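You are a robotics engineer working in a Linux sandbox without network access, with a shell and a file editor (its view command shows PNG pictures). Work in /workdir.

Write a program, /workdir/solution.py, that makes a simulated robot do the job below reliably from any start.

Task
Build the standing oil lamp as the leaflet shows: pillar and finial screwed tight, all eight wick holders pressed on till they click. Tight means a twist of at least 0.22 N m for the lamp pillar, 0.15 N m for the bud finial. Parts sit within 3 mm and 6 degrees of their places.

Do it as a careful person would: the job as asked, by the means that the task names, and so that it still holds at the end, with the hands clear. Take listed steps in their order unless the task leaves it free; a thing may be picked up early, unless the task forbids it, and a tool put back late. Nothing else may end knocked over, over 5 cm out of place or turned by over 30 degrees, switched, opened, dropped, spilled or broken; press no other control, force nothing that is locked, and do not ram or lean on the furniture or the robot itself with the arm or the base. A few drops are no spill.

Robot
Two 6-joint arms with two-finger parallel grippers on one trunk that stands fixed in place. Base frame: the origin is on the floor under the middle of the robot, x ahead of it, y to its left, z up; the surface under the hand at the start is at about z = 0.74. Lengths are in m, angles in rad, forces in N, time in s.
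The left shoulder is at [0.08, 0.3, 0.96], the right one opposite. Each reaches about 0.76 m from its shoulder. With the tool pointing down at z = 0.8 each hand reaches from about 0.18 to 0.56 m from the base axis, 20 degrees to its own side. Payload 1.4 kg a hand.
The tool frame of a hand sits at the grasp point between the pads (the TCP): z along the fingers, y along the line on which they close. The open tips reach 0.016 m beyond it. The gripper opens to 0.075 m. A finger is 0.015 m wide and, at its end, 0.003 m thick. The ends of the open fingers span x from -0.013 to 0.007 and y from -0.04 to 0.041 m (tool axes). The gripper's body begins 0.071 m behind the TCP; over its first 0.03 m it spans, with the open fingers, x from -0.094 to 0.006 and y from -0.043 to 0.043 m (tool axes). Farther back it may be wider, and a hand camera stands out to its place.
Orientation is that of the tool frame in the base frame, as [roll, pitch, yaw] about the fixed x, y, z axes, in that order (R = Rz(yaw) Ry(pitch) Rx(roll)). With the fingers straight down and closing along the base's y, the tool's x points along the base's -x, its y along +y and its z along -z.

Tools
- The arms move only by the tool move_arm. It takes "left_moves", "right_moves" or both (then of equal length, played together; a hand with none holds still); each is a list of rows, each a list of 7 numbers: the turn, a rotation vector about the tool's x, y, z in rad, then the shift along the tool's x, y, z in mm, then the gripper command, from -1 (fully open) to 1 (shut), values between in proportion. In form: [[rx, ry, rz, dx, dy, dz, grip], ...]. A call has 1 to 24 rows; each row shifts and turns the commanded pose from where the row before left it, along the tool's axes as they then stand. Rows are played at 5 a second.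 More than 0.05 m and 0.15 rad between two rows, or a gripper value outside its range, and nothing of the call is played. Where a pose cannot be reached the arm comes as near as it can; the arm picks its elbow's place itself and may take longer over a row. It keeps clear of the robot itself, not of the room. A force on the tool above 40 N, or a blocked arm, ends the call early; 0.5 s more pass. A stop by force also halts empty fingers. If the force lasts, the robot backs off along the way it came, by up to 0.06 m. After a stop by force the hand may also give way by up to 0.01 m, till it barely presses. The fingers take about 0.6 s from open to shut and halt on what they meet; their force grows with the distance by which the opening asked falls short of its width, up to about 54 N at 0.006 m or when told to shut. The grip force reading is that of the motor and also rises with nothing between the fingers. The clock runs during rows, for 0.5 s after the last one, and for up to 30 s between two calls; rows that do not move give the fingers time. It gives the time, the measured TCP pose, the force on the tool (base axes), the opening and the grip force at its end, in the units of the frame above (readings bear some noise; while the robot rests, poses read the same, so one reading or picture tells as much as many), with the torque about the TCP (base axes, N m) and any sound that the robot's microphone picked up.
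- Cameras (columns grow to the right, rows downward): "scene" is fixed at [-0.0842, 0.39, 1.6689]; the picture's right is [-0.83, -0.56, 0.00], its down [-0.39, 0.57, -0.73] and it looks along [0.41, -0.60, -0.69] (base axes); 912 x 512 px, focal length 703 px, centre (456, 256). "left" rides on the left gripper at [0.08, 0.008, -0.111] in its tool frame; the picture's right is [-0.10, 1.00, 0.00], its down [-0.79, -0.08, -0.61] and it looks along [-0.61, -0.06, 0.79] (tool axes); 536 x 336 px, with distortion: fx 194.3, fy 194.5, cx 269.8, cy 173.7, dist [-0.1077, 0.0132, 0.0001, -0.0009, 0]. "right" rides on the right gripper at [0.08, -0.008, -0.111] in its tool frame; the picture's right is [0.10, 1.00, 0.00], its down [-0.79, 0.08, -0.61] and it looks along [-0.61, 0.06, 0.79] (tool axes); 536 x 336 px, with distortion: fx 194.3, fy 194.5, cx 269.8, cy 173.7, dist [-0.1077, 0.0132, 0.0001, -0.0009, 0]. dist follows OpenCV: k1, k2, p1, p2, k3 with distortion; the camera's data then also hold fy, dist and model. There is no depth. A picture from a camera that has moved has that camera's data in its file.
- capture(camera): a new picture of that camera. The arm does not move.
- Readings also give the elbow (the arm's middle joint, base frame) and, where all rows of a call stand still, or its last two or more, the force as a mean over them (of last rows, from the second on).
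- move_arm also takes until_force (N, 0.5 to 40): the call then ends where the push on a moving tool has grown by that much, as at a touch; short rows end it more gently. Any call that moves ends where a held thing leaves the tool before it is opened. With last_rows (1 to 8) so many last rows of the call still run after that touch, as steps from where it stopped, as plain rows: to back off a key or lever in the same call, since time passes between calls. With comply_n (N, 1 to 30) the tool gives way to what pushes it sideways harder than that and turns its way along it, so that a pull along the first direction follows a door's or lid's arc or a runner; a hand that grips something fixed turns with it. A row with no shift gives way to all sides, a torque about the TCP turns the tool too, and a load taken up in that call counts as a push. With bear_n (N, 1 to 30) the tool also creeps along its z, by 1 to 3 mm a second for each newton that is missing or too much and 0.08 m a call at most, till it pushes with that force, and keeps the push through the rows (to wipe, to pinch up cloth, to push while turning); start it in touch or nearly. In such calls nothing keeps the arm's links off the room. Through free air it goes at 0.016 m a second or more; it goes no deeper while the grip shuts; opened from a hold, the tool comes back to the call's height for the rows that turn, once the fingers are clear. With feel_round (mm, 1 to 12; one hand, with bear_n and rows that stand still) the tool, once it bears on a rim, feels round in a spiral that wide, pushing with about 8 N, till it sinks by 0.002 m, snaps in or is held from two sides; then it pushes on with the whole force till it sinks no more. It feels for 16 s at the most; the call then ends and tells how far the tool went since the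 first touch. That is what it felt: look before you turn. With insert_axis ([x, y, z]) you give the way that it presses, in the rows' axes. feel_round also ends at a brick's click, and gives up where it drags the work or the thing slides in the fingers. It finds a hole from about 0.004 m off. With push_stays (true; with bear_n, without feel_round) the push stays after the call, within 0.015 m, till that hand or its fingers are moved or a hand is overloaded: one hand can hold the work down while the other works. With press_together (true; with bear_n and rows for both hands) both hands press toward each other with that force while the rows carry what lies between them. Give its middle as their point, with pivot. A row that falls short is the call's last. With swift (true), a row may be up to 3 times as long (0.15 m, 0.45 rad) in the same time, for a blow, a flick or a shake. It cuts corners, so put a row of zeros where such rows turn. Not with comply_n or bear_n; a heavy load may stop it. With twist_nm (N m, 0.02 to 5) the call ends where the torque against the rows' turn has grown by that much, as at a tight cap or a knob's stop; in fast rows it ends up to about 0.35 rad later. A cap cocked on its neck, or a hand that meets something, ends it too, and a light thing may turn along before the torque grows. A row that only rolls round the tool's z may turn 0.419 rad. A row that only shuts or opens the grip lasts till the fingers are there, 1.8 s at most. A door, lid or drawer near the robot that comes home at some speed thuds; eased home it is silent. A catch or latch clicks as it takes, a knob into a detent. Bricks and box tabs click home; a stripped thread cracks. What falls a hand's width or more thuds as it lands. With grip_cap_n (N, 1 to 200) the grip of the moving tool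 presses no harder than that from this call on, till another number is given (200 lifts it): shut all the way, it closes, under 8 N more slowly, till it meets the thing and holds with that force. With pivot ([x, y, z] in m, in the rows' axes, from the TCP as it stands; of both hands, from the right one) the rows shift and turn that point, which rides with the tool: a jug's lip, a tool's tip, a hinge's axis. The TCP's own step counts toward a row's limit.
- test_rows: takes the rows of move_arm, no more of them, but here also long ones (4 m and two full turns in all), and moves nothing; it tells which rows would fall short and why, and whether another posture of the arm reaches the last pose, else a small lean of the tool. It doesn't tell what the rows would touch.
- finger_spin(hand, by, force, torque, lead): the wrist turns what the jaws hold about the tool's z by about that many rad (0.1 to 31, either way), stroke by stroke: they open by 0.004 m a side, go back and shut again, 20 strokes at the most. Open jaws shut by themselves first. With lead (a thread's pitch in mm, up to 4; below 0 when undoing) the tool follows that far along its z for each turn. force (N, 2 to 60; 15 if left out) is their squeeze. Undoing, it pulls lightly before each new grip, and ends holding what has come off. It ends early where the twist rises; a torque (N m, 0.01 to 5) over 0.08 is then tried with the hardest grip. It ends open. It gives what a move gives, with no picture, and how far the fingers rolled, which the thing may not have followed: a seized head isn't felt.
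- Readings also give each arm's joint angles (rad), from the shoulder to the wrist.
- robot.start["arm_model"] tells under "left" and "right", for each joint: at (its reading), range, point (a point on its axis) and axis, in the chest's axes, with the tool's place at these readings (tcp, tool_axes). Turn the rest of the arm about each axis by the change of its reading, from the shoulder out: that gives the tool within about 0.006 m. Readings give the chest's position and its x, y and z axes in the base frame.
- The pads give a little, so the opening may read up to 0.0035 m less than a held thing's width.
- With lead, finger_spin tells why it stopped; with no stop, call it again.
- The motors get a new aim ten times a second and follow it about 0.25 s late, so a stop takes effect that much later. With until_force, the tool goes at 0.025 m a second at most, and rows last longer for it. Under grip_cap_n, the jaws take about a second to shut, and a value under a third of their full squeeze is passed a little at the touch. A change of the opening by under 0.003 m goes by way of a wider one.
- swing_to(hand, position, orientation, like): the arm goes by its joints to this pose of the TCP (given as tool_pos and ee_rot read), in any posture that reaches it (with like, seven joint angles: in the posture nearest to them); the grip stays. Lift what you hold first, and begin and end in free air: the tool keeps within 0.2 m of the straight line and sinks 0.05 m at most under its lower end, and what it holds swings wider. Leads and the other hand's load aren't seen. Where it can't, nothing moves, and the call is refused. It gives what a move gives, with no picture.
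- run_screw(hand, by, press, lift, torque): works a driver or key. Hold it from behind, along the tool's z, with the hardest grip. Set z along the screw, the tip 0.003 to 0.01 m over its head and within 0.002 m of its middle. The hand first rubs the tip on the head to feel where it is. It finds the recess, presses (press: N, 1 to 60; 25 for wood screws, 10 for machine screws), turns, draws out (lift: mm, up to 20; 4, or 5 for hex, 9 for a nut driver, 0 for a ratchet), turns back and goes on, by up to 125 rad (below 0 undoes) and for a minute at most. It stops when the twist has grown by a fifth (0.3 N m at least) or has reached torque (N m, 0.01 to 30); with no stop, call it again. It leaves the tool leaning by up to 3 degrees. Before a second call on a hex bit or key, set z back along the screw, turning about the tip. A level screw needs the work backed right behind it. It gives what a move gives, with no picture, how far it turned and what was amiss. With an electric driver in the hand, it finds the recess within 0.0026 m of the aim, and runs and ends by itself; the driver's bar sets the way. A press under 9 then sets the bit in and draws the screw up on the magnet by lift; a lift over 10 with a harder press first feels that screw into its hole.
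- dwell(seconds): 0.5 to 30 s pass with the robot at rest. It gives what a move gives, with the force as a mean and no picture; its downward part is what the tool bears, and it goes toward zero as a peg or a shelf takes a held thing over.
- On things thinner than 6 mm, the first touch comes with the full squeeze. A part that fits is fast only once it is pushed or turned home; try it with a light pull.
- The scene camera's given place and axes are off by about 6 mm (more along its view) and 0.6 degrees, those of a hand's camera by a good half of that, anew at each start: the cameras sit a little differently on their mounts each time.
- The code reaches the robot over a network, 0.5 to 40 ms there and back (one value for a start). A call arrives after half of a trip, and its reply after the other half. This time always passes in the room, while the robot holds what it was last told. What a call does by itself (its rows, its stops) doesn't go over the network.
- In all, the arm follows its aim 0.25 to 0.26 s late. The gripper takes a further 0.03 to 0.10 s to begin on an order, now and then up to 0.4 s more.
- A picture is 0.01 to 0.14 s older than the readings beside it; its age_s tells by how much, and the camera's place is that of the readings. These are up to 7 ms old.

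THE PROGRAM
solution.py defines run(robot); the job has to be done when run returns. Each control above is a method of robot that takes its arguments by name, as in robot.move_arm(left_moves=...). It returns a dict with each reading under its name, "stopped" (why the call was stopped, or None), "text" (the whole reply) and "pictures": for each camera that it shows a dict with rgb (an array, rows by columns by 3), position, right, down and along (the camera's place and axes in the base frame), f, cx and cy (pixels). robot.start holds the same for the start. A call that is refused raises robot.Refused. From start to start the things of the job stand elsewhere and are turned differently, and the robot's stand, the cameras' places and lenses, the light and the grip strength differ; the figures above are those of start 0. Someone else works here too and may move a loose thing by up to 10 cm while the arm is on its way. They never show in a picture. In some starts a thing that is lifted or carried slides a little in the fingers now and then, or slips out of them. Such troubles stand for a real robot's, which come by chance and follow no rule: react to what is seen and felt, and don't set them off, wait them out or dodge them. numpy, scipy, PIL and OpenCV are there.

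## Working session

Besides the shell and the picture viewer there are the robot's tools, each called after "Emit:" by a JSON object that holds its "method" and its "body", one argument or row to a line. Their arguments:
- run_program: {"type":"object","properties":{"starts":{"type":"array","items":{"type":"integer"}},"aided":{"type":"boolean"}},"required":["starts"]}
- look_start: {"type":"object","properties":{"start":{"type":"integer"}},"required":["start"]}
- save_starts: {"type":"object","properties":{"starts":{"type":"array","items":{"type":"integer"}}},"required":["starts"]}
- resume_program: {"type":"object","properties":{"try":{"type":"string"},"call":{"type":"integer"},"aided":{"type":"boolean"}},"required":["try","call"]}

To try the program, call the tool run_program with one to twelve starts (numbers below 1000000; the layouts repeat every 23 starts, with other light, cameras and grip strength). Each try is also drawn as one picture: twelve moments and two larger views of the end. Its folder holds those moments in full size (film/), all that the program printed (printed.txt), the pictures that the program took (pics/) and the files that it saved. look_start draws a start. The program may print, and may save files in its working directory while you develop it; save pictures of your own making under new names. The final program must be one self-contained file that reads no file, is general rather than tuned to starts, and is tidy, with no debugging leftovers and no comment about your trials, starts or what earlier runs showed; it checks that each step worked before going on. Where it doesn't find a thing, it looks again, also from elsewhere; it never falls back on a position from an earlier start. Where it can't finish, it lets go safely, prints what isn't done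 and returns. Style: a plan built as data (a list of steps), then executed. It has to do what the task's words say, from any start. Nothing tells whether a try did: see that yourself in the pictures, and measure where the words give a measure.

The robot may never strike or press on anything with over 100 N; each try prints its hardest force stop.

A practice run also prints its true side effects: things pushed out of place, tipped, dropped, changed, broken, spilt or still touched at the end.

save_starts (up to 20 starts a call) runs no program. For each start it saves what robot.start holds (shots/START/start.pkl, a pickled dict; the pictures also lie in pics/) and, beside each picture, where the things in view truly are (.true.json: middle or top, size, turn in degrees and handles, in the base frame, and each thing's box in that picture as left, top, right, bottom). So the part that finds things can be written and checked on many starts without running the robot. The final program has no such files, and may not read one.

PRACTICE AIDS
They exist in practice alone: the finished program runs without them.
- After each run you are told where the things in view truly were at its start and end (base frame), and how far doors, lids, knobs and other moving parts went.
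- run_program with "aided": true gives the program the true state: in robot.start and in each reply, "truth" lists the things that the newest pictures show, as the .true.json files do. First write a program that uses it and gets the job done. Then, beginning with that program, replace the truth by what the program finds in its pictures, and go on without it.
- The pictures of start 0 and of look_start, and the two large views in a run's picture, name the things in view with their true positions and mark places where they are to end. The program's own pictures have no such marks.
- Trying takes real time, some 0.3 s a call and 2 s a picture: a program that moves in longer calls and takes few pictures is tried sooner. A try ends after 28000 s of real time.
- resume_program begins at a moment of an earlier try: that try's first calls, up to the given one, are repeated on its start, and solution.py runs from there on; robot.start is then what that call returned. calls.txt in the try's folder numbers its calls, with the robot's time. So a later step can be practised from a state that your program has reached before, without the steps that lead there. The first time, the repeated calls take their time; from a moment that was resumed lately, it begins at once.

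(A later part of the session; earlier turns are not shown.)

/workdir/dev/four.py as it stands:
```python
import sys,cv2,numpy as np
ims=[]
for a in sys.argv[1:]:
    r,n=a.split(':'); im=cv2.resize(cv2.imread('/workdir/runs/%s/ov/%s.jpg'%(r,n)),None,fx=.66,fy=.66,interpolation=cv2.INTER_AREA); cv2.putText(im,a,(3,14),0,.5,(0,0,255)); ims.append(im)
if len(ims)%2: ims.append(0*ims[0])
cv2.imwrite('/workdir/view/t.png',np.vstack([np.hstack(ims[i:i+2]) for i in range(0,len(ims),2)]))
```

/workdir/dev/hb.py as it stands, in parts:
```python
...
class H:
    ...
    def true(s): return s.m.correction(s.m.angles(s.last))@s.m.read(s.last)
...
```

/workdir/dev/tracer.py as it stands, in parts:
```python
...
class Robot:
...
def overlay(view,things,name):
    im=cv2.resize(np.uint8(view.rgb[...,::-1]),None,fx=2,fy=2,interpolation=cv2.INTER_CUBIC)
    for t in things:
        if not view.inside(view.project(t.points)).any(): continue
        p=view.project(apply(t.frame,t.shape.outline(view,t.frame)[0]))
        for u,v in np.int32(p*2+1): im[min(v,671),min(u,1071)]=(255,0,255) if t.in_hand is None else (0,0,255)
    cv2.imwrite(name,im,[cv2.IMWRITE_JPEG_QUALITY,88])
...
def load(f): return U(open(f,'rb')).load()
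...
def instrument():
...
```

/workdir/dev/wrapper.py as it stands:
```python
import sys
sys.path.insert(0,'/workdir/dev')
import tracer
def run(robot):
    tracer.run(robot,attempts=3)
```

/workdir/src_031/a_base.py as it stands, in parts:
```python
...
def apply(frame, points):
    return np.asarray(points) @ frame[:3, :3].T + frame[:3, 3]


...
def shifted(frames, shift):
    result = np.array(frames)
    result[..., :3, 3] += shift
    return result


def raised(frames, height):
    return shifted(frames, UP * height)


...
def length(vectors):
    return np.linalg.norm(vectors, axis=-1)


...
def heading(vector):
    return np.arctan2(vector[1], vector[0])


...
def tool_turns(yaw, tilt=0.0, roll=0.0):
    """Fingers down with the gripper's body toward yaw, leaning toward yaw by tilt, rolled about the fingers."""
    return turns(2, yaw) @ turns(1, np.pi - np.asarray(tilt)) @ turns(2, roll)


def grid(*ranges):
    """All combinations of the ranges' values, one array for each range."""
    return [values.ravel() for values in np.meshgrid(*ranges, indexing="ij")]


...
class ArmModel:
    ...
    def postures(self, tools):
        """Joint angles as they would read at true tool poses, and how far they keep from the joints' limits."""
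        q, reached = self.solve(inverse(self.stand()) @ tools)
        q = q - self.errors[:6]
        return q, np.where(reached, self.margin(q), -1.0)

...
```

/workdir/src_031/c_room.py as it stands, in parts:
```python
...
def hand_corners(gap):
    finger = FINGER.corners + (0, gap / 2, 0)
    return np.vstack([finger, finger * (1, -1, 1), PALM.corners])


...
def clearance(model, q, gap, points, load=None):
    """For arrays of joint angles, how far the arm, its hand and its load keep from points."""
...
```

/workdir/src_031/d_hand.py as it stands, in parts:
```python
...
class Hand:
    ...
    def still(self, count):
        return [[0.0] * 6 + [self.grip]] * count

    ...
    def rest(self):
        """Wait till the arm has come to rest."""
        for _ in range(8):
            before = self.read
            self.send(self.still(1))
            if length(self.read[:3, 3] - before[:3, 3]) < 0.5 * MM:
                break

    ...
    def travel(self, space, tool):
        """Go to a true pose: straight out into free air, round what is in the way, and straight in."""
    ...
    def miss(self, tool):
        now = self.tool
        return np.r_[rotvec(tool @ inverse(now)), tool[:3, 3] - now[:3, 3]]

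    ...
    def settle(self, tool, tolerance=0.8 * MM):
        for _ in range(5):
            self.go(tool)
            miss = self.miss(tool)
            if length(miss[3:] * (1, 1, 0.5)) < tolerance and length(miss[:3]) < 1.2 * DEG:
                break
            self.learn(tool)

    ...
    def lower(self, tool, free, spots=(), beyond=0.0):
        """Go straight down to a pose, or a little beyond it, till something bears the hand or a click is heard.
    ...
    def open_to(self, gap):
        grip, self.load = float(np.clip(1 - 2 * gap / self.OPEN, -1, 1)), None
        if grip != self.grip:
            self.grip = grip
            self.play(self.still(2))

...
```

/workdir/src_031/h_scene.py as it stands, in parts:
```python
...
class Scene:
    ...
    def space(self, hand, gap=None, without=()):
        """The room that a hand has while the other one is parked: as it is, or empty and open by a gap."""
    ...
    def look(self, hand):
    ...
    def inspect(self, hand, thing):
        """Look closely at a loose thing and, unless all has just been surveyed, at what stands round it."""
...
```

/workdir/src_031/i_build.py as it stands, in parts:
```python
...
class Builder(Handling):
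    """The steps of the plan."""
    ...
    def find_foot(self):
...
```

```bash
cd /workdir; cat > solution.py <<'E'
import sys
sys.path.insert(0,'/workdir/dev')
import tracer
from tracer import *
def run(robot):
    tracer.LOG=open('log.txt','w'); tracer.R=R=Robot(robot); os.makedirs('ov',exist_ok=True); instrument()
    b=Builder(R); b.find_foot(); h=b.hands[0]
    th=min((t for t in b.loose if t.shape is HOLDER),key=lambda t:length(t.position-(.52,-.165,.74)))
    b.inspect(h,th)
    for level in (34,31,28,26,24,22):
        yaw=heading(th.position-h.model.base); T=tool_turns(yaw,30*DEG); T=shifted(T,th.position+level*MM*UP-T[:3,2]*.007)
        h.open_to(.024); b.travel(h,raised(T,.03)); b.look(h); h.lower(T,0); h.settle(T)
        h.grip=1.; h.reply=R.move_arm(right_moves=h.still(8),grip_cap_n=4)
        print('level',level,'lower edge at axis',level-13,'corner',level-9*.866-3.25,'gap',h.gap,'miss',h.miss(T)[3:]*1e3); v=b.look(h); overlay(v,[th],'ov/w%d.jpg'%level)
        g=h.gap; h.open_to(.024); h.go(raised(T,.03))
        if g>.012: break
    h.open_to(.014)
    for tilt,roll in ((56,0),(64,0),(64,20),(70,45)):
        best=None
        for spot in np.column_stack(grid(np.arange(.55,.68,.02),np.arange(-.6,.1,.02),[.78])):
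            T=shifted(tool_turns(heading(spot-h.model.base),tilt*DEG,roll*DEG),spot); q,mg=h.model.postures(T[None]); q2,mg2=h.model.postures(raised(T,.06)[None])
            r=clearance(h.model,q,.014,b.space(h).points)[0]
            if min(mg[0],mg2[0])>5*DEG and (best is None or r+.02*mg[0]>best[0]): best=(r+.02*mg[0],T)
        T=best[1]; low=apply(T,hand_corners(.014))[:,2].min(); T=raised(T,TABLE_Z-low)
        b.travel(h,raised(T,.035)); b.look(h); h.settle(raised(T,.015)); out=[]
        for z in np.arange(10,-13,-2)*MM:
            h.go(raised(T,z)); h.rest(); out.append((z*1e3,1e3*(apply(h.tool,hand_corners(.014))[:,2].min()-TABLE_Z),h.borne))
            if h.borne>out[0][2]+7: break
        print(tilt,roll,best[0],np.array(out).T); h.go(raised(T,.04))
E
```

```text
(no output)
```

Emit:
{"method": "run_program", "body": {
  "starts": [0],
  "aided": true
}}

```text
start 0: the program ran to its end; ended at 356 s after 310 calls; force stops 0; side effects: none; picture: runs/036_start0/film.png
truly, at the start (base frame, m): oil lamp foot middle [0.44, -0.35, 0.797], turned -81.0 degrees; drip plate middle [0.45, -0.505, 0.752], turned -90.0 degrees; pot-shaped knop middle [0.313, -0.215, 0.755], turned 178.0 degrees; ribbed ring middle [0.422, -0.014, 0.749], turned -72.0 degrees; five-beaked oil dish middle [0.428, -0.17, 0.752], turned -90.0 degrees; lamp baluster middle [0.548, -0.113, 0.756], turned -40.0 degrees; three-beaked oil dish middle [0.45, -0.67, 0.751], turned 86.0 degrees; lamp pillar middle [0.331, -0.573, 0.804], turned -10.0 degrees; bud finial middle [0.31, -0.681, 0.764], turned 163.0 degrees; wick holder middle [0.219, -0.263, 0.755], turned -85.0 degrees; wick holder middle [0.218, -0.563, 0.755], turned 172.0 degrees;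 wick holder middle [0.228, -0.158, 0.755], turned 114.0 degrees; wick holder middle [0.278, -0.638, 0.755], turned 111.0 degrees; wick holder middle [0.523, -0.165, 0.755], turned -111.0 degrees; wick holder middle [0.264, -0.117, 0.755], turned -75.0 degrees; wick holder middle [0.311, -0.167, 0.755], turned -170.0 degrees
truly, at the end (base frame, m): oil lamp foot middle [0.417, -0.37, 0.797], turned -81.0 degrees; pot-shaped knop middle [0.313, -0.215, 0.755], turned 178.0 degrees; ribbed ring middle [0.422, -0.014, 0.749], turned -72.0 degrees; five-beaked oil dish middle [0.428, -0.17, 0.752], turned -90.0 degrees; lamp baluster middle [0.548, -0.113, 0.756], turned -40.0 degrees; three-beaked oil dish middle [0.45, -0.67, 0.751], turned 86.0 degrees; lamp pillar middle [0.331, -0.573, 0.804], turned -10.0 degrees; bud finial middle [0.31, -0.681, 0.764], turned 163.0 degrees; wick holder middle [0.219, -0.263, 0.755], turned -85.0 degrees; wick holder middle [0.218, -0.563, 0.755], turned 172.0 degrees; wick holder middle [0.228, -0.158, 0.755], turned 114.0 degrees; wick holder middle [0.278, -0.638, 0.755], turned 111.0 degrees; wick holder middle [0.523, -0.164, 0.755], turned -95.0 degrees; wick holder middle [0.264, -0.117, 0.755], turned -75.0 degrees; wick holder middle [0.311, -0.167, 0.755], turned -170.0 degrees; leaflet middle [0.619, -0.409, 0.883], turned -92.0 degrees
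level 34 lower edge at axis 21 corner 22.956 gap 0.0041 miss [-0.2  0.3  0.1]
level 31 lower edge at axis 18 corner 19.956 gap 0.0041 miss [ 0.3 -1.   0.2]
level 28 lower edge at axis 15 corner 16.956 gap 0.0041 miss [-2.5 -0.3 -2.3]
level 26 lower edge at axis 13 corner 14.956 gap 0.0 miss [-2.9 -0.9 -1.6]
level 24 lower edge at axis 11 corner 12.956 gap 0.0131 miss [-0.1  0.6  0.4]
56 0 0.04474951458164582 [[ 10.    8.    6.    4.    2.    0.   -2.   -4.   -6.   -8.  -10.  -12. ]
 [ 11.7   7.9   7.    4.4   1.5   0.8  -1.5  -3.1  -4.7  -5.8  -6.   -6.4]
 [  1.2   2.    1.6   1.5   1.7   0.5   0.8   1.7   1.8   4.7   7.4  10.4]]
64 0 0.04732316310592383 [[ 10.    8.    6.    4.    2.    0.   -2.   -4.   -6.   -8.  -10.  -12. ]
 [ 11.1   9.2   8.1   5.9   4.1   2.   -0.3  -2.7  -4.3  -6.4  -7.9  -8.4]
 [  1.1   1.9   1.1   1.6   1.2   1.5   2.5   2.    1.7   2.3   1.4   5.9]]
64 20 0.047397707125695986 [[ 10.    8.    6.    4.    2.    0.   -2.   -4.   -6.   -8.  -10.  -12. ]
 [ 10.7   9.2   8.6   6.9   4.7   3.4   2.   -0.4  -3.   -5.5  -7.6  -9.6]
 [  1.5   1.5   1.3   1.7   1.9   2.2   0.8   1.6   0.6   0.5   1.8   2.5]]
70 45 0.048826266075046726 [[ 10.    8.    6.    4.    2.    0.   -2.   -4.   -6.   -8.  -10.  -12. ]
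 [ 12.4   9.3   8.2   5.9   3.7   2.6   0.3  -2.   -4.3  -6.4  -8.3  -9.8]
 [  1.4   1.3   1.8   1.2   2.    2.4   2.    2.4   2.6   2.4   2.2   3.9]]
```

```bash
cd /workdir; cp dev/wrapper.py solution.py; cp runs/036_start0/ov/w26.jpg runs/036_start0/ov/26.jpg; OMP_NUM_THREADS=1 python3 - <<'E'
import cv2,numpy as np
ims=[cv2.imread('runs/036_start0/ov/w%d.jpg'%k)[120:420,380:680] for k in (34,31,28,26,24)]
cv2.imwrite('view/t.png',np.hstack(ims))
E
grep -n "travel\|!!" runs/036_start0/log.txt | tail -14 | cut -c1-150; awk '$1>=165' runs/036_start0/moves.txt | sed 's/\[//g;s/\]//g;s/,//g' | awk '($8*$8+$9*$9)>36 {print $1,$4,$5,$6,"F",$8,$9,$10}' | head -20
```

```text
46:  68   53  travel(. T[ 184.6  448.9 1018.5]/t20) -> None miss [ 0.6 -0.6  0.7  0.6  2.3  2.1]
49:  71  110  travel(. T[ 427.5 -369.4  881.9]/t55) -> None miss [ 0.3 -1.4  0.3  3.5 -0.3  4.6]
51:  74  113  travel(. T[ 452.  -313.2  886.3]/t15) -> None miss [-0.4 -0.6  0.1  0.6 -0.8  5. ]
55:  78  116  travel(. T[ 506.9 -163.5  812.9]/t35) -> None miss [ 0.7 -1.2 -0.3  4.   1.   4.8]
57:  82  119  travel(. T[ 505.9 -140.8  812.9]/t35) -> None miss [ 0.  -1.3 -0.6  3.8  0.1  5.3]
61:  89  123 travel(. T[ 522.7 -151.7  810.5]/t30) -> None miss [ 0.   0.1 -0.  -1.  -0.8  0.3]
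67: 109  134 travel(. T[ 522.7 -151.7  807.5]/t30) -> None miss [-0.   0.1 -0.1 -1.2  0.5 -2.4]
73: 131  146 travel(. T[ 522.7 -151.7  804.5]/t30) -> None miss [-0.   0.3 -0.  -1.5 -0.9 -1. ]
79: 152  159 travel(. T[ 522.7 -151.7  802.5]/t30) -> None miss [ 0.1 -0.1 -0.1  0.8 -0.9 -0.5]
85: 171  170 travel(. T[ 522.7 -151.7  800.5]/t30) -> None miss [-0.2  0.3 -0.1 -1.  -0.4 -2.2]
90: 189  181 travel(. T[650.   60.  794.3]/t56) -> None miss [ 0.6 -1.7 -0.   5.3  2.5 12.5]
93: 220  195 travel(. T[650.   60.  818.3]/t64) -> None miss [ 1.4 -2.1 -0.1  5.4  3.2 17.9]
96: 251  208 travel(. T[650.   60.  818.9]/t64) -> None miss [ 1.2 -1.2 -0.1  2.9  2.5  9.7]
99: 280  221 travel(. T[670.   20.  819.2]/t70) -> None miss [ 1.  -1.5 -0.1  2.9  2.9 11.2]
189 651.6 38. 776.3 F -5.6 -2.7 1.6
203 657.1 40.6 755.6 F -5.3 -3.8 1.5
204 657.3 40.8 755.5 F -6.1 -3.4 1.7
215 657.9 40.3 747.4 F -6.6 -3.1 7.3
216 657.9 40.3 747.4 F -7.3 -4.5 7.4
217 657.6 40.6 746.2 F -8.4 -5.1 10.2
218 657.6 40.6 746.2 F -7.9 -5.2 10.4
221 654.1 38.1 795.1 F 4.8 3.7 -1.6
222 654.1 38.1 795.1 F 5.3 2.9 -2.5
235 658.7 41.6 778.3 F -5.3 -3.3 1.5
248 658.6 42.5 767.8 F -6.7 -3.7 4.6
249 658.7 42.5 767.8 F -6.4 -3.3 5.9
256 659.3 42. 786.5 F -5.3 -3.1 1.5
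```

View /workdir/view/t.png

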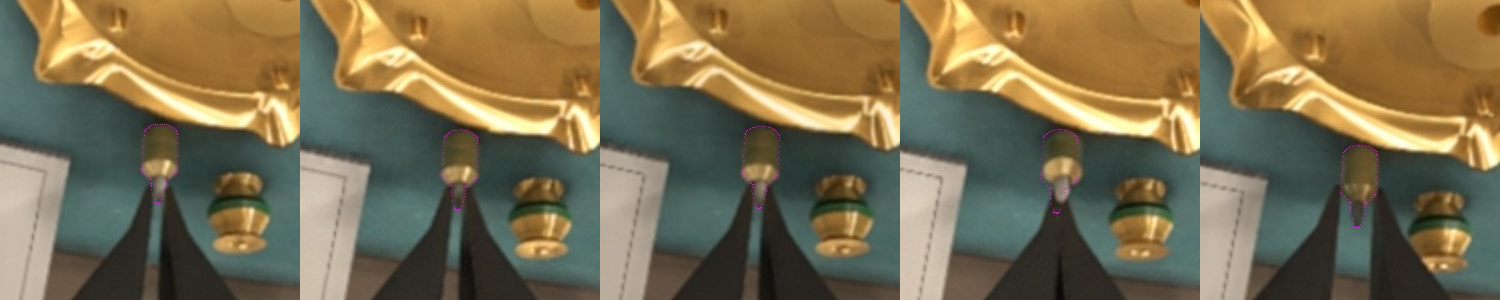

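View /workdir/runs/036_start0/film.png

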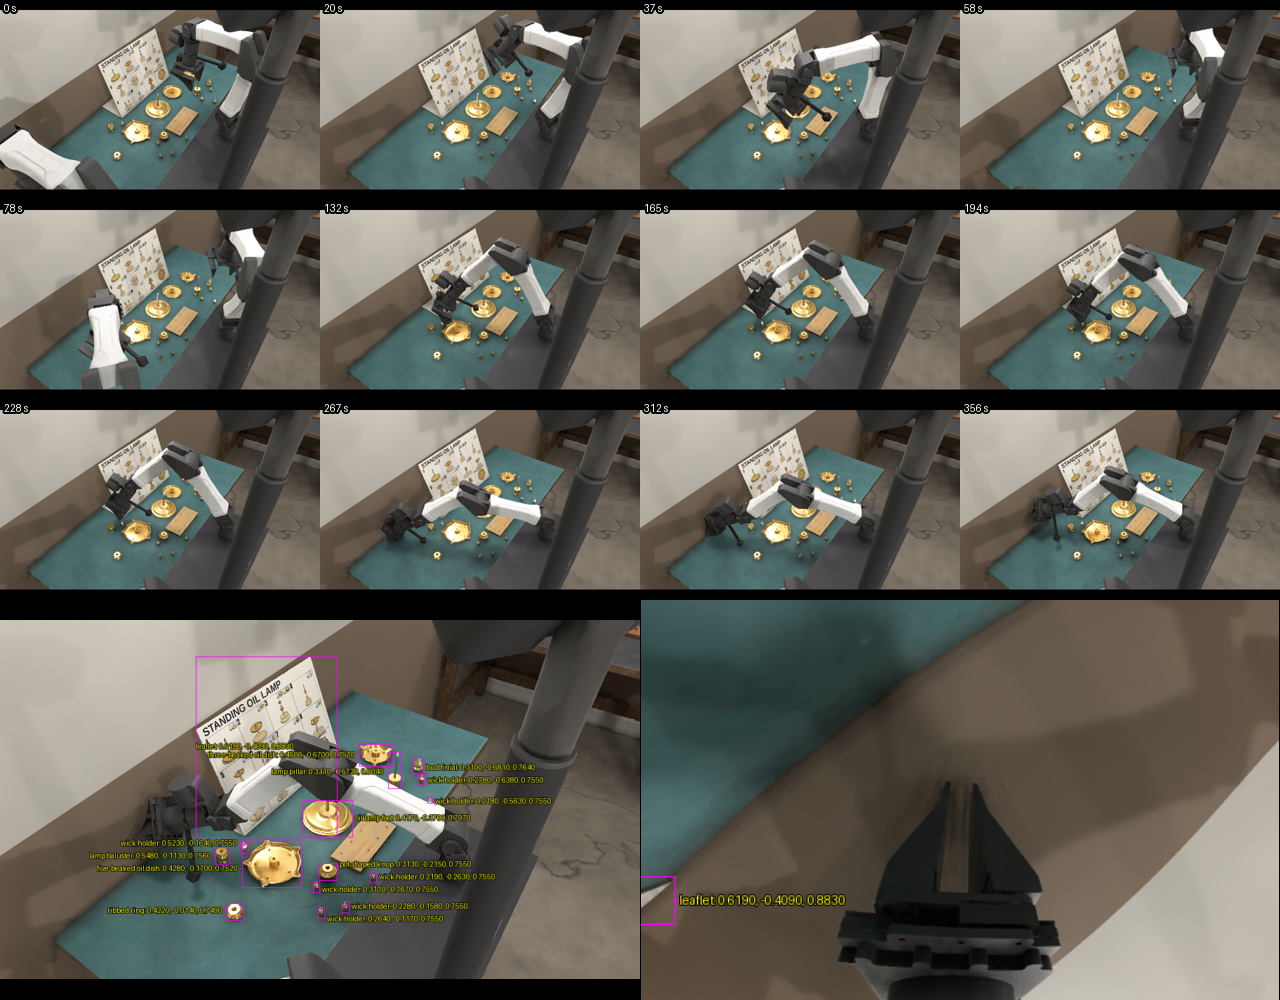

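```bash
cd /workdir; sed -n 44,60p runs/036_start0/log.txt | cut -c1-170; awk '$1>=68 && $1<=82' runs/036_start0/moves.txt | cut -c1-110; OMP_NUM_THREADS=1 python3 - <<'E'
import sys,glob; sys.path.insert(0,'/workdir/dev')
from tracer import *
import json
for f in sorted(glob.glob('runs/036_start0/pics/*.true.json')):
    j=json.load(open(f)); j=j if isinstance(j,list) else next(v for v in j.values() if isinstance(v,list))
    print(f[-22:-10],[t['centre'] for t in j if 'foot' in t['name']],end='; ')
for f in sorted(glob.glob('runs/036_start0/ov/*.pkl')): print(f,[t['centre'] for t in load(f)[3] if 'foot' in t['name']])
E
```

```text
  64   50  travel(. T[319.6 150.1 930. ]/t8) -> None miss [-0.6 -0.4 -0.4  0.6 -0.7  4. ]
  67   52  look(L) -> v67 slack[0. 0. 0. 0. 0. 0.]
  68   53  travel(. T[ 184.6  448.9 1018.5]/t20) -> None miss [ 0.6 -0.6  0.7  0.6  2.3  2.1]
  70   54  look(L) -> v70 slack[0. 0. 0. 0. 0. 0.]
  70   99 inspect(R foot@[ 449.5 -338.8  740. ]/0)
  71  110  travel(. T[ 427.5 -369.4  881.9]/t55) -> None miss [ 0.3 -1.4  0.3  3.5 -0.3  4.6]
  73  111  look(R) -> v73 slack[ 0.3 -0.1 -0.1  0.1 -1.3  0.3]
  74  113  travel(. T[ 452.  -313.2  886.3]/t15) -> None miss [-0.4 -0.6  0.1  0.6 -0.8  5. ]
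  77  114  look(R) -> v77 slack[ 1.2  0.2  0.7  1.7 -1.6 -0.3]
  77  114  fit foot@[ 448.7 -339.9  740. ]/0 1 [v73 v77] share 0.18 d [-0.8 -1.1 -0. ] r [-0. -0.  0.]
  77  115 inspect(R wick h@[ 526.  -151.3  740. ]/0)
  78  116  travel(. T[ 506.9 -163.5  812.9]/t35) -> None miss [ 0.7 -1.2 -0.3  4.   1.   4.8]
  81  118  look(R) -> v81 slack[-0.5 -0.2 -0.1 -0.3 -0.6 -0.5]
  82  119  travel(. T[ 505.9 -140.8  812.9]/t35) -> None miss [ 0.  -1.3 -0.6  3.8  0.1  5.3]
  85  121  look(R) -> v85 slack[-1.8 -0.1 -0.1 -0.1  1.4 -0.5]
  85  121  fit wick h@[ 526.  -150.7  740.4]/-0 1 [v81 v85] share 0.89 d [-0.   0.6  0.4] r [ 0. -0. -0.]
  88  123  settle(T[ 515.4 -154.1  812.8]/t30 0.002) -> None miss [ 0.2 -0.6  0.2  0.8  1.1  2.4]
68 l 21 [ 185.5  448.3 1019. ] F [1.2, -0.8, 1.6] T [0.01, 0.04, 0.02] g74.9  
69 l 1 [ 185.3  448.1 1018.9] F [1.4, 1.6, 1.8] T [0.02, 0.03, 0.01] g74.9  
71 r 22 [ 414.9 -375.5  875.7] F [-2.0, 2.1, 0.4] T [-0.03, 0.06, 0.0] g74.9  
72 r 1 [ 415.3 -375.5  875.8] F [-2.4, 0.6, 1.0] T [0.01, 0.05, 0.0] g74.9  
74 r 11 [ 439.4 -324.5  881.6] F [-4.0, -0.4, -0.4] T [0.01, -0.01, -0.03] g74.9  
75 r 1 [ 439.1 -324.5  882.1] F [-3.1, 0.4, -0.6] T [0.05, -0.04, -0.04] g74.9  
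76 r 1 [ 439.2 -324.5  882.1] F [-3.0, 0.6, 0.5] T [0.0, -0.03, -0.01] g74.9  
78 r 13 [ 500.  -178.6  803.5] F [0.2, -0.8, 0.8] T [0.03, 0.01, 0.04] g74.9  
79 r 1 [ 501.  -178.4  803.7] F [0.0, -0.8, 1.7] T [0.0, 0.03, 0.09] g74.9  
80 r 1 [ 500.9 -178.4  803.7] F [0.1, -0.3, 1.0] T [0.06, 0.05, 0.05] g74.9  
82 r 11 [ 503.  -157.3  804.9] F [-2.1, -2.4, 0.3] T [0.07, -0.03, 0.05] g74.9  
runs/036_start0/ov/73.pkl [[0.417, -0.37, 0.797]]
runs/036_start0/ov/77.pkl [[0.417, -0.37, 0.797]]
runs/036_start0/ov/81.pkl [[0.417, -0.37, 0.797]]
runs/036_start0/ov/85.pkl [[0.417, -0.37, 0.797]]
```

```bash
cd /workdir; cat src/f_find.py
```

```text
from e_bench import *
from scipy.linalg import block_diag
from scipy.optimize import linear_sum_assignment


# ---------------------------------------------------------------- finding the parts

UNSEEN = 0.3


class Finder:
    """Explains what several views show of brass by the silhouettes of parts."""

    def __init__(self, bench, views):
        self.bench, self.views = bench, views
        self.evidence = [bench.evidence(view) for view in views]

    def explain(self, thing):
        """Take a known thing out of the evidence."""
        for view, evidence in zip(self.views, self.evidence):
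            if view.inside(view.project(thing.points)).any():
                covered = thing.shape.paint(view, thing.frame, np.zeros(2), view.table.shape[::-1])
                evidence[grown(covered, 2)[..., None] & (evidence > 0)] = 0

    def spots(self):
        """Middles and radii of the lumps that no view sees through, the widest first. The board may hide a part of one."""
        places, found = Plan.everywhere(), []
        on_board = inset(self.bench.board, Bench.BOARD, places)
        for layer, (floor, where) in enumerate([(0.0, on_board < 0), (Bench.BOARD_HEIGHT, on_board > -0.004)]):
            masks = [(evidence[..., layer] > 0, evidence[..., layer] < 0) for evidence in self.evidence]
            full, empty = Plan.votes(self.views, masks, floor + 0.009)
            solid = full > 2.5 * empty + 0.5
            solid |= grown(solid, 3) & (empty < 0.5) & (on_board > -0.012)
            solid &= where & (self.bench.open_top(places) > -0.02)
            depth = blur(np.float32(ndimage.distance_transform_edt(solid)), 1) * Plan.CELL
            for cell in np.argwhere((depth == ndimage.maximum_filter(depth, 7)) & (depth > 3.2 * MM)):
                found.append((depth[tuple(cell)], Plan.points(cell, floor)))
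        return sorted(found, key=lambda spot: -spot[0])

    def filled(self, point):
        """Whether all views show a part at a point."""
        return all(sample(evidence, view.project(point)).max() > 0 for view, evidence in zip(self.views, self.evidence))

    def best_views(self, point, count=8):
        told = [np.mean(abs(sample(evidence, view.project(point + grid_of(0.012, 0.006))))) / length(view.eye - point)
                for view, evidence in zip(self.views, self.evidence)]
        return [k for k in np.argsort(told)[::-1][:count] if told[k] > 0]

    def score(self, shape, frame, chosen, shifts=np.zeros((1, 3))):
        """For shifts of a part: the area that it explains less what it wrongly covers, and that as a share."""
        points = apply(frame, shape.skin)
        middle, cell = points.mean(0), max(shape.radius / 6, 2.5 * MM)
        gain, told, total = np.zeros(len(shifts)), np.zeros(len(shifts)), 1e-9
        for k in chosen:
            view = self.views[k]
            distance = length(middle - view.eye)
            across = (points - view.eye) @ np.linalg.svd((middle - view.eye)[None])[2][1:].T
            across *= (distance / length(points - view.eye))[:, None]
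            kept = np.unique(np.floor(across / cell) @ (1, 4096), return_index=True)[1]
            moves = view.project(middle + shifts) - view.project(middle)
            values = sample(self.evidence[k], view.project(points[kept]) + moves[:, None])
            values = np.where(points[kept, 2] < TABLE_Z + Bench.BOARD_HEIGHT, values[..., 0], values[..., 1])
            gain += np.sum(values, 1) * cell ** 2 / distance
            told += np.sum(abs(values), 1) * cell ** 2 / distance
            total += len(kept) * cell ** 2 / distance
        return gain, gain / np.maximum(told, 0.4 * total)

    def match(self, shape, frames, chosen, reach):
        """The best of some poses, each shifted over the table: its gain, its share and the pose."""
        def best(frame, reach, step):
            shifts = grid_of(reach, step)
            gain, share = self.score(shape, frame, chosen, shifts)
            return gain.max(), share[gain.argmax()], shifted(frame, shifts[gain.argmax()])

        frame = max((best(frame, reach, reach / 3) for frame in frames), key=lambda found: found[0])[2]
        return best(frame, reach / 3, reach / 12)

    def guesses(self, radius, point):
        """The parts and rests that best explain a lump of this radius here, by area and outline, the best first."""
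        chosen, found = self.best_views(point + 0.01 * UP), []
        for shape in SHAPES if chosen else ():
            if not 0.45 * shape.radius - 2 * MM < radius < shape.radius + 0.012:
                continue
            for rest in shape.rests():
                period = 360 // shape.beaks if shape.beaks else 1 if abs(rest[2, 2]) > 0.99 else 360
                frames = shifted(turns(2, np.arange(0, period, min(period / 10, 20)) * DEG)[:period] @ rest, point)
                gain, share, frame = self.match(shape, frames, chosen, 0.009)
                found.append([gain * max(share, 0) * (1 if rest[2, 2] > 0.99 else 0.75), share, frame, shape])
        found = [guess for guess in sorted(found, key=lambda guess: -guess[0])[:4] if guess[1] > 0.1]
        for guess in found:
            views, thing = [self.views[k] for k in chosen[:6]], Thing(guess[3], guess[2])
            guess[0] *= fit([thing], views, (0, 0, 0), (2 * MM, 2 * MM, 0), reach=3) ** 2
        return sorted(found, key=lambda guess: -guess[0])

    def shows(self, thing):
        """From 1, where the views show the thing in its place, to -1, where they show that place empty."""
        return self.score(thing.shape, thing.frame, self.best_views(thing.middle))[1][0]

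    def find(self, wanted):
        """Things of the wanted shapes as far as they are seen, and whatever else stands about."""
        lumps = []
        for _ in range(2):
            for radius, point in self.spots():
                guesses = self.guesses(radius, point)
                if guesses and guesses[0][1] > 0.4:
                    lumps.append(guesses)
                    self.explain(Thing(guesses[0][3], guesses[0][2]))
        choice = [[next((guess for guess in lump if guess[3] is shape), None) for shape in wanted] for lump in lumps]
        worth = np.array([[guess[0] / lump[0][0] * lump[0][1] if guess else 0 for guess in row]
                          for lump, row in zip(lumps, choice)]).reshape(len(lumps), len(wanted))
        taken = {i: choice[i][j] for i, j in zip(*linear_sum_assignment(-worth)) if worth[i, j] > 0.25}
        return ([Thing(guess[3], guess[2]) for guess in taken.values()],
                [Thing(lump[0][3], lump[0][2]) for i, lump in enumerate(lumps) if i not in taken])


def grid_of(reach, step):
    """Level shifts in a square."""
    steps = np.arange(-reach, reach + step / 2, step)
    return np.column_stack(grid(steps, steps, [0.0]))


def hand_pixels(view):
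    """Where the hand shows in its own camera's picture."""
    if not hasattr(view, "hand"):
        fingers = [(block + (0, view.gap / 2, 0)) * (1, side, 1) for block in FINGER.blocks for side in (1, -1)]
        region = np.zeros(view.table.shape, np.uint8)
        for block in fingers + PALM.blocks[:1]:
            cv2.fillConvexPoly(region, cv2.convexHull(np.int32(view.project(apply(view.tool, block)))), 1)
        view.hand = np.float32(grown(region, 4) & ~view.table & ~view.warm & ~view.pale)
    return view.hand


def depth_image(view, things):
    """How far off the nearest of some things is at each pixel."""
    points = np.vstack([thing.points for thing in things] + [np.zeros((0, 3))])
    pixels, depth = view.project(points), np.full(view.table.shape, 9, np.float32)
    seen = view.inside(pixels, 0)
    np.minimum.at(depth, tuple(np.int32(pixels[seen] + 0.5).T[::-1]), length(points[seen] - view.eye))
    return cv2.erode(depth, np.ones((7, 7)))


def fit(things, views, turn, shift, others=(), starts=(np.eye(4),), reach=4, lead=0.04):
    """Move things as one till their outlines lie on the edges in the views.

    Returns the share of the outline that was found; it tends to UNSEEN where little of the things is in sight.
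    turn and shift tell how far off they may be: for the base's axes, or as a matrix with a column for each way.
    The search begins from each of the motions in starts; the first has a lead. Other things may hide the things.
    A bright or dark background makes outlines seem a little narrower or wider; that is fitted as well.
    """
    doubt, pivot = block_diag(*(np.diag(ways) if np.ndim(ways) == 1 else ways for ways in (turn, shift)), 0.5), things[0].middle
    prior = np.linalg.inv(doubt @ doubt.T + 1e-12 * np.eye(7))
    depths = [[depth_image(view, [other for other in (*things, *others) if other is not thing]) for thing in things]
              for view in views]

    def outlines(view, hiding, motion):
        """Points of the things as they stand now that will lie on the outline after a motion."""
        found = []
        for thing, depth in zip(things, hiding):
            local, normals, spans = thing.shape.outline(view, motion @ thing.frame)
            points = apply(motion @ thing.frame, local)
            pixels = view.project(points)
            seen = (sample(hand_pixels(view), pixels - 2 * normals) < 0.5) & ~behind_trunk(view.eye, points) & (
                sample(depth, pixels) > length(points - view.eye) - 0.007)
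            found.append((apply(thing.frame, local[seen]), normals[seen], spans[seen]))
        return view, *map(np.concatenate, zip(*found))

    def settle(motion, total, reaches):
        sights = [outlines(view, hiding, motion) for view, hiding in zip(views, depths)]
        for reach in reaches:
            normal, pull, hits, count = prior.copy(), -prior @ total, 20 * UNSEEN, 20.0
            for view, points, normals, spans in sights:
                points = apply(motion, points)
                pixels = view.project(points)
                offset, clear = find_edges(view, pixels + total[6] * normals, normals, reach)
                gain = np.sum((view.project(points + 1e-4 * np.eye(3)[:, None]) - pixels) * normals, 2).T / 1e-4
                rows = np.c_[np.cross(points - apply(motion, pivot), gain), gain, np.ones(len(gain))]
                weight = spans * clear / (1 + (offset / (0.35 * reach)) ** 2) ** 2
                normal += (rows.T * weight) @ rows
                pull += (rows.T * weight) @ offset
                hits, count = hits + np.sum(spans * clear / (1 + offset ** 4)), count + spans.sum()
            change = np.linalg.solve(normal, pull)
            motion, total = shifted(turn_about(apply(motion, pivot), change[:3]) @ motion, change[3:6]), total + change
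            total[6] = np.clip(total[6], -0.7, 0.7)
        return motion, total, hits / count

    tries = [settle(start, np.zeros(7), (reach, reach, 3, 3, 2, 2)) for start in starts]
    best = np.argmax([state[2] + lead * (state is tries[0]) for state in tries])
    motion, _, share = settle(*tries[best][:2], (2, 2, 2))
    for thing in things:
        thing.frame = motion @ thing.frame
    return share


def spins(thing, degrees):
    return [turn_about(thing.position, UP * angle * DEG) for angle in degrees]
```

```bash
cd /workdir; for r in 1:179 3:165 6:420 13:616; do awk -v n=${r#*:} '$1==n' runs/031_start${r%:*}/log.txt | grep "fit\|TROU" | cut -c1-150;  awk -v n=${r#*:} '$1>n' runs/031_start${r%:*}/log.txt | grep -m1 "next_move" | cut -c1-100; done; echo; cat runs/03[01]_*/log.txt | grep -E "fit .* 1 \[v[0-9]+ v[0-9]+\]" | sed -E 's/.*fit ([a-z -]+)@.*share ([0-9.]+).*/\1,\2/' | python3 -c "
import sys,collections
d=collections.defaultdict(list)
for l in sys.stdin: a,b=l.strip().split(','); d[a].append(float(b))
for k,v in d.items(): v.sort(); print(k,len(v),v[:6],v[len(v)//2])"
```

```text
 179  392   fit knop@[346.6 -50.5 739.8]/-0 1 [v179] share 0.14 d [0.  0.1 0.1] r [ 0. -0.  0.]
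 179  392 TROUBLE the knop is not where it was
 251  481  next_move([knop@[369.2 -33.3 740. ]/0] [R L] .) -> Move(final R knop@[369.2 -33.3 740. ]/
 165  402   fit knop@[ 399.8 -145.4  739.8]/-0 1 [v165] share 0.06 d [ 0.  -0.1 -0. ] r [ 0.  0. -0.]
 165  402 TROUBLE the knop is not where it was
 240  496  next_move([knop@[445.3 -93.2 740. ]/0] [R L] .) -> Move(final R knop@[445.3 -93.2 740. ]/
 420  650    fit pillar@[ 722.4 -453.7  739.7]/-0 1 [v417 v420] share 0.76 d [-1.3  0.6 -0.3] r [ 0.  0. -0.]
 420  650 TROUBLE the pillar is not where it was
 574  814   next_move([pillar@[ 723.8 -454.3  740. ]/0] [R L] .) -> Move(final R pillar@[ 723.8 -454
 616 1101   fit five-b@[426.1 189.4 740. ]/6 1 [v612 v616] share 0.16 d [ 0.1 -0.9 -0. ] r [ 0. -0. -1.]
 616 1101 TROUBLE the five-beaked dish is not where it was
 690 1200  next_move([five-b@[412.  242.8 740. ]/0] [R L] .) -> Move(final L five-b@[412.  242.8 740

foot 16 [0.68, 0.84, 0.84, 0.85, 0.85, 0.85] 0.89
drip p 8 [0.65, 0.67, 0.82, 0.84, 0.87, 0.9] 0.87
knop 10 [0.84, 0.85, 0.85, 0.85, 0.85, 0.86] 0.86
ribbed 8 [0.82, 0.86, 0.87, 0.88, 0.92, 0.92] 0.92
pillar 9 [0.71, 0.76, 0.78, 0.79, 0.8, 0.82] 0.8
five-b 9 [0.16, 0.84, 0.85, 0.85, 0.86, 0.88] 0.86
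wick h 77 [0.5, 0.63, 0.64, 0.65, 0.69, 0.71] 0.83
balust 9 [0.63, 0.67, 0.68, 0.73, 0.74, 0.75] 0.74
three- 11 [0.39, 0.5, 0.6, 0.71, 0.72, 0.83] 0.83
finial 8 [0.82, 0.86, 0.87, 0.89, 0.89, 0.9] 0.89
```

```bash
cd /workdir; grep -n "=====" runs/031_start13/log.txt | cut -c1-70 | sed -n '6,15p'; awk '$1>=840 && $1<=1066' runs/031_start13/log.txt | grep -v "press(\|settle\|look(\|fit foot" | cut -c1-150 | head -60
```

```text
350: 609 1092 ===== 5 slide the five-beaked dish on
456: 772 1303 ===== 6 press holder 1 on the five-beaked dish
697:1248 2017 ===== 7 press holder 2 on the five-beaked dish
744:1307 2111 ===== 8 press holder 3 on the five-beaked dish
793:1364 2195 ===== 9 press holder 4 on the five-beaked dish
841:1421 2275 ===== 10 press holder 5 on the five-beaked dish
888:1476 2365 ===== 11 slide the baluster on
935:1553 2468 ===== 12 slide the three-beaked dish on
1292:2126 3536 ===== 13 press holder 1 on the three-beaked dish
1557:2528 4256 ===== 14 press holder 2 on the three-beaked dish
 841 1393  fit wick h@[594.6  62.  913. ]/24 1 [v841] share 0.81 d [ 0.1 -0.   0.5] r [-0.  0.  0.]
 841 1393  fit five-b@[548.4  71.2 883.1]/-7 1 [v841] share 0.58 d [-0.1  0.4 -0.9] r [ 0.  -0.   5.6]
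 841 1393 look_at_lamp(R) -> v841 off [0.1 0.4 0.3]
 862 1421 lower(T[590.9  62.1 906.3]/t50 0.009) -> -0.0028 miss [-0.4  0.4  0.1 -1.7 -1.   2.8] F[2.1, 0.7, 3.2] 
 884 1451 lower(T[589.   58.  906.3]/t50 0.009) -> -0.003081 miss [-0.6  0.7 -0.2 -0.8 -2.7  3.1] F[1.5, 0.0, 4.3] 
 906 1478 lower(T[589.   58.  906.3]/t50 0.009) -> -0.00194 miss [-1.1  1.  -0.4 -2.8 -3.1  1.9] F[-0.8, -0.9, 1.2] 
 912 1488  fit wick h@[592.3  62.2 912.7]/24 1 [v912] share 0.76 d [0.  0.  0.2] r [0. 0. 0.]
 912 1489  fit five-b@[548.   70.2 883.5]/11 1 [v912] share 0.56 d [-0.3  0.6 -0.5] r [ 0.   0.  17.3]
 912 1489 look_at_lamp(R) -> v912 off [0.  0.  0.1]
 931 1515 lower(T[588.3  70.4 906.1]/t50 0.009) -> -4.47e-05 miss [-0.5  0.7 -0.4 -2.7 -1.7  0. ] F[4.3, 2.5, 2.1] 
 951 1551 lower(T[588.3  70.4 906.1]/t50 0.009) -> -0.002509 miss [ 0.   0.7  0.1 -3.2  0.2  2.5] F[-6.2, -3.5, 3.1] 
 982 1590 lower(T[588.3  70.4 906.1]/t50 0.009) -> -0.001381 miss [-0.6  0.7 -0.3 -1.3 -2.9  1.4] F[-6.2, -2.9, -0.4] 
 988 1599  fit wick h@[592.5  77.5 905.4]/24 1 [v988] share 0.71 d [-0.  0.  0.] r [ 0.  0. -0.]
 988 1599  fit five-b@[547.8  67.7 884.3]/10 1 [v988] share 0.25 d [-0.  -0.2  0.3] r [ 0.   0.  -0.2]
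 988 1599 look_at_lamp(R) -> v988 off [-0.   0.2 -0.2]
1010 1632 lower(T[587.9  68.5 906.1]/t50 0.009) -> -0.002448 miss [-0.5  0.8  0.  -2.7 -3.3  2.4] F[4.3, 1.9, 5.1] 
1043 1688 lower(T[587.9  68.5 906.1]/t50 0.009) -> -0.002935 miss [-0.4  0.9 -0.2 -3.  -2.8  2.9] F[3.7, 0.5, 6.0] 
1061 1715 lower(T[587.9  68.5 906.1]/t50 0.009) -> -0.001794 miss [-0.4  0.2  0.2 -0.6 -1.2  1.8] F[1.4, 0.3, 4.4] 
1065 1727 TROUBLE the wick holder does not go on
1065 1727 let_go()
1065 1730  put_down(R T[ 520.  -200.   740.3]/t0)
1065 1730   approach(R T[ 520.  -200.   770.3]/t0)
```

```bash
cd /workdir; awk '$1>=745 && $1<=865' runs/031_start13/log.txt | grep -v "settle\|look(\|travel" | cut -c1-150 | head -60; ls runs/031_start13/ov/*.jpg | sed 's/.*\///;s/.jpg//' | sort -n | awk '$1>740 && $1<1000' | tr '\n' ' '; OMP_NUM_THREADS=1 python3 dev/four.py 031_start13:841 031_start13:912 031_start13:772 031_start13:988
```

```text
 746 1271  press(0.2) -> None [553.8  76.4 989. ] F[-3.4, 0.0, -6.1]
 760 1287  press(0.2) -> None [553.5  74.7 924.8] F[1.8, -0.5, -3.1]
 767 1298  press(0.2) -> None [554.5  75.2 914.6] F[-4.6, 1.3, 0.9]
 767 1298 lower(T[546.2  77.3 905.1]/t40 0.091) -> -6.408e-05 miss [-0.1 -0.5 -0.3  2.1 -0.4  0.1] F[-4.6, 1.3, 0.9] 
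 767 1298 release(L)
 769 1300 check_seat(L five-b@[551.7  74.1 884. ]/-12)
 772 1303   fit foot@[550.2  73.5 740. ]/0 6 [v772] share 0.57 d [-1.6 -0.7 -0. ] r [0. 0. 0.]
 772 1303   fit five-b@[550.4  73.1 883.3]/-12 1 [v772] share 0.64 d [ 0.3 -0.4 -0.7] r [-0.  0.  0.]
 772 1303  look_at_lamp(L) -> v772 off [-0.3  0.2  0.3]
 772 1303  fit five-b@[550.2  73.5 883.9]/-12 1 [v772] share 0.64 d [ 0.  -0.  -0.1] r [-0.  0.  0.]
 772 1303 ===== 6 press holder 1 on the five-beaked dish
 772 1303 fetch(wick h .)
 772 1312  next_move([wick h@[412.7 -92.6 746.8]/-140 wick h@[ 428. -146.  740.]/0 wick h@[425.5  31.3 740. ]/0 wick h@[346.  -63.3 740. ]/0 ..] [R L]
 772 1312  inspect(R wick h@[ 520.8 -225.2  740. ]/0)
 781 1327   fit wick h@[ 520.3 -226.3  740.1]/-0 1 [v777 v781] share 0.80 d [-0.4 -1.   0.1] r [ 0. -0. -0.]
 781 1328  next_move([wick h@[ 520.3 -226.3  740.1]/-0] [R] .) -> Move(final R wick h@[ 520.3 -226.3  740.1]/-0 c5.1 tilt50) 
 781 1328  pick(Move(final R wick h@[ 520.3 -226.3  740.1]/-0 c5.1 tilt50))
 787 1336   fit wick h@[ 519.  -224.6  740.3]/-0 1 [v787] share 0.83 d [-1.4  1.7  0.2] r [-0. -0. -0.]
 796 1341   lower(T[ 513.4 -228.7  759.1]/t50 0) -> 0.0001088 miss [-0.1 -0.   0.  -0.  -0.  -0.1] F[-1.8, -0.4, 1.2] 
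 797 1342   shut() -> None gap 12.9
 800 1345   fit wick h@[ 519.1 -225.5  767.1]/0 1 [v800] share 0.46 d [-0.1  0.1  0.1] r [ 0.  0. -0.]
 800 1345 approach(R T[594.2  64.1 908. ]/t0)
 804 1352  fit wick h@[581.   45.  913.8]/24 1 [v804] share 0.50 d [0.  0.  0.2] r [ 0.  0. -0.]
 804 1352  fit foot@[548.9  72.6 740. ]/0 6 [v804] share 0.59 d [-1.3 -0.8 -0. ] r [0. 0. 0.]
 804 1352  fit five-b@[549.1  73.8 883.2]/-12 1 [v804] share 0.62 d [ 0.2  1.1 -0.8] r [-0.   0.  -0.1]
 804 1352 look_at_lamp(R) -> v804 off [-0.1 -0.6  0.4]
 812 1361  fit wick h@[594.3  61.7 909.5]/24 1 [v812] share 0.67 d [0.1 0.1 0.6] r [-0.  0. -0.]
 812 1361  fit foot@[548.6  71.8 740. ]/0 6 [v812] share 0.44 d [-0.3 -0.9 -0. ] r [-0. -0.  0.]
 812 1361  fit five-b@[549.2  71.4 883.2]/-12 1 [v812] share 0.56 d [ 0.6 -0.4 -0.8] r [-0.   0.  -0.2]
 812 1362 look_at_lamp(R) -> v812 off [0.  0.3 0.6]
 823 1371  press(4) -> None [594.   56.5 924. ] F[-4.5, -3.2, -1.6]
 831 1380  press(4) -> None [592.9  57.4 916.1] F[-6.6, -3.3, -1.2]
 835 1384 lower(T[589.6  56.9 906.8]/t50 0.009) -> -0.0007228 miss [-0.3  0.3  0.1 -0.3  0.3  0.7] F[2.4, 0.8, 0.9] 
 836 1386 press(9) -> None [595.6  58.7 913.9] F[1.8, 0.5, 8.9]
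 837 1388 press(12) -> None [595.6  59.  912.1] F[-5.2, -3.1, 7.4]
 838 1389 press(15) -> None [596.   62.  910.1] F[-2.5, -1.7, 9.0]
 841 1393  fit wick h@[594.6  62.  913. ]/24 1 [v841] share 0.81 d [ 0.1 -0.   0.5] r [-0.  0.  0.]
 841 1393  fit foot@[548.5  70.8 740. ]/0 6 [v841] share 0.46 d [-0.1 -1.  -0. ] r [ 0. -0. -0.]
 841 1393  fit five-b@[548.4  71.2 883.1]/-7 1 [v841] share 0.58 d [-0.1  0.4 -0.9] r [ 0.  -0.   5.6]
 841 1393 look_at_lamp(R) -> v841 off [0.1 0.4 0.3]
 849 1402  press(5.05) -> None [595.2  62.8 926.8] F[0.5, 1.5, 0.7]
 851 1404  press(4.7) -> None [595.5  63.2 926.9] F[1.5, 1.0, 0.4]
 862 1421  press(4.7) -> None [596.8  65.  914.6] F[2.1, 0.7, 3.2]
 862 1421 lower(T[590.9  62.1 906.3]/t50 0.009) -> -0.0028 miss [-0.4  0.4  0.1 -1.7 -1.   2.8] F[2.1, 0.7, 3.2] 
 863 1423 press(9) -> None [596.9  65.3 912.7] F[-4.4, -3.1, 5.3]
 864 1425 press(12) -> None [596.3  66.6 911.7] F[-4.3, -3.3, 6.7]
 865 1427 press(15) -> None [596.1  68.1 910.4] F[0.1, -1.4, 12.2]
772 777 781 787 800 804 812 841 912 988 
```

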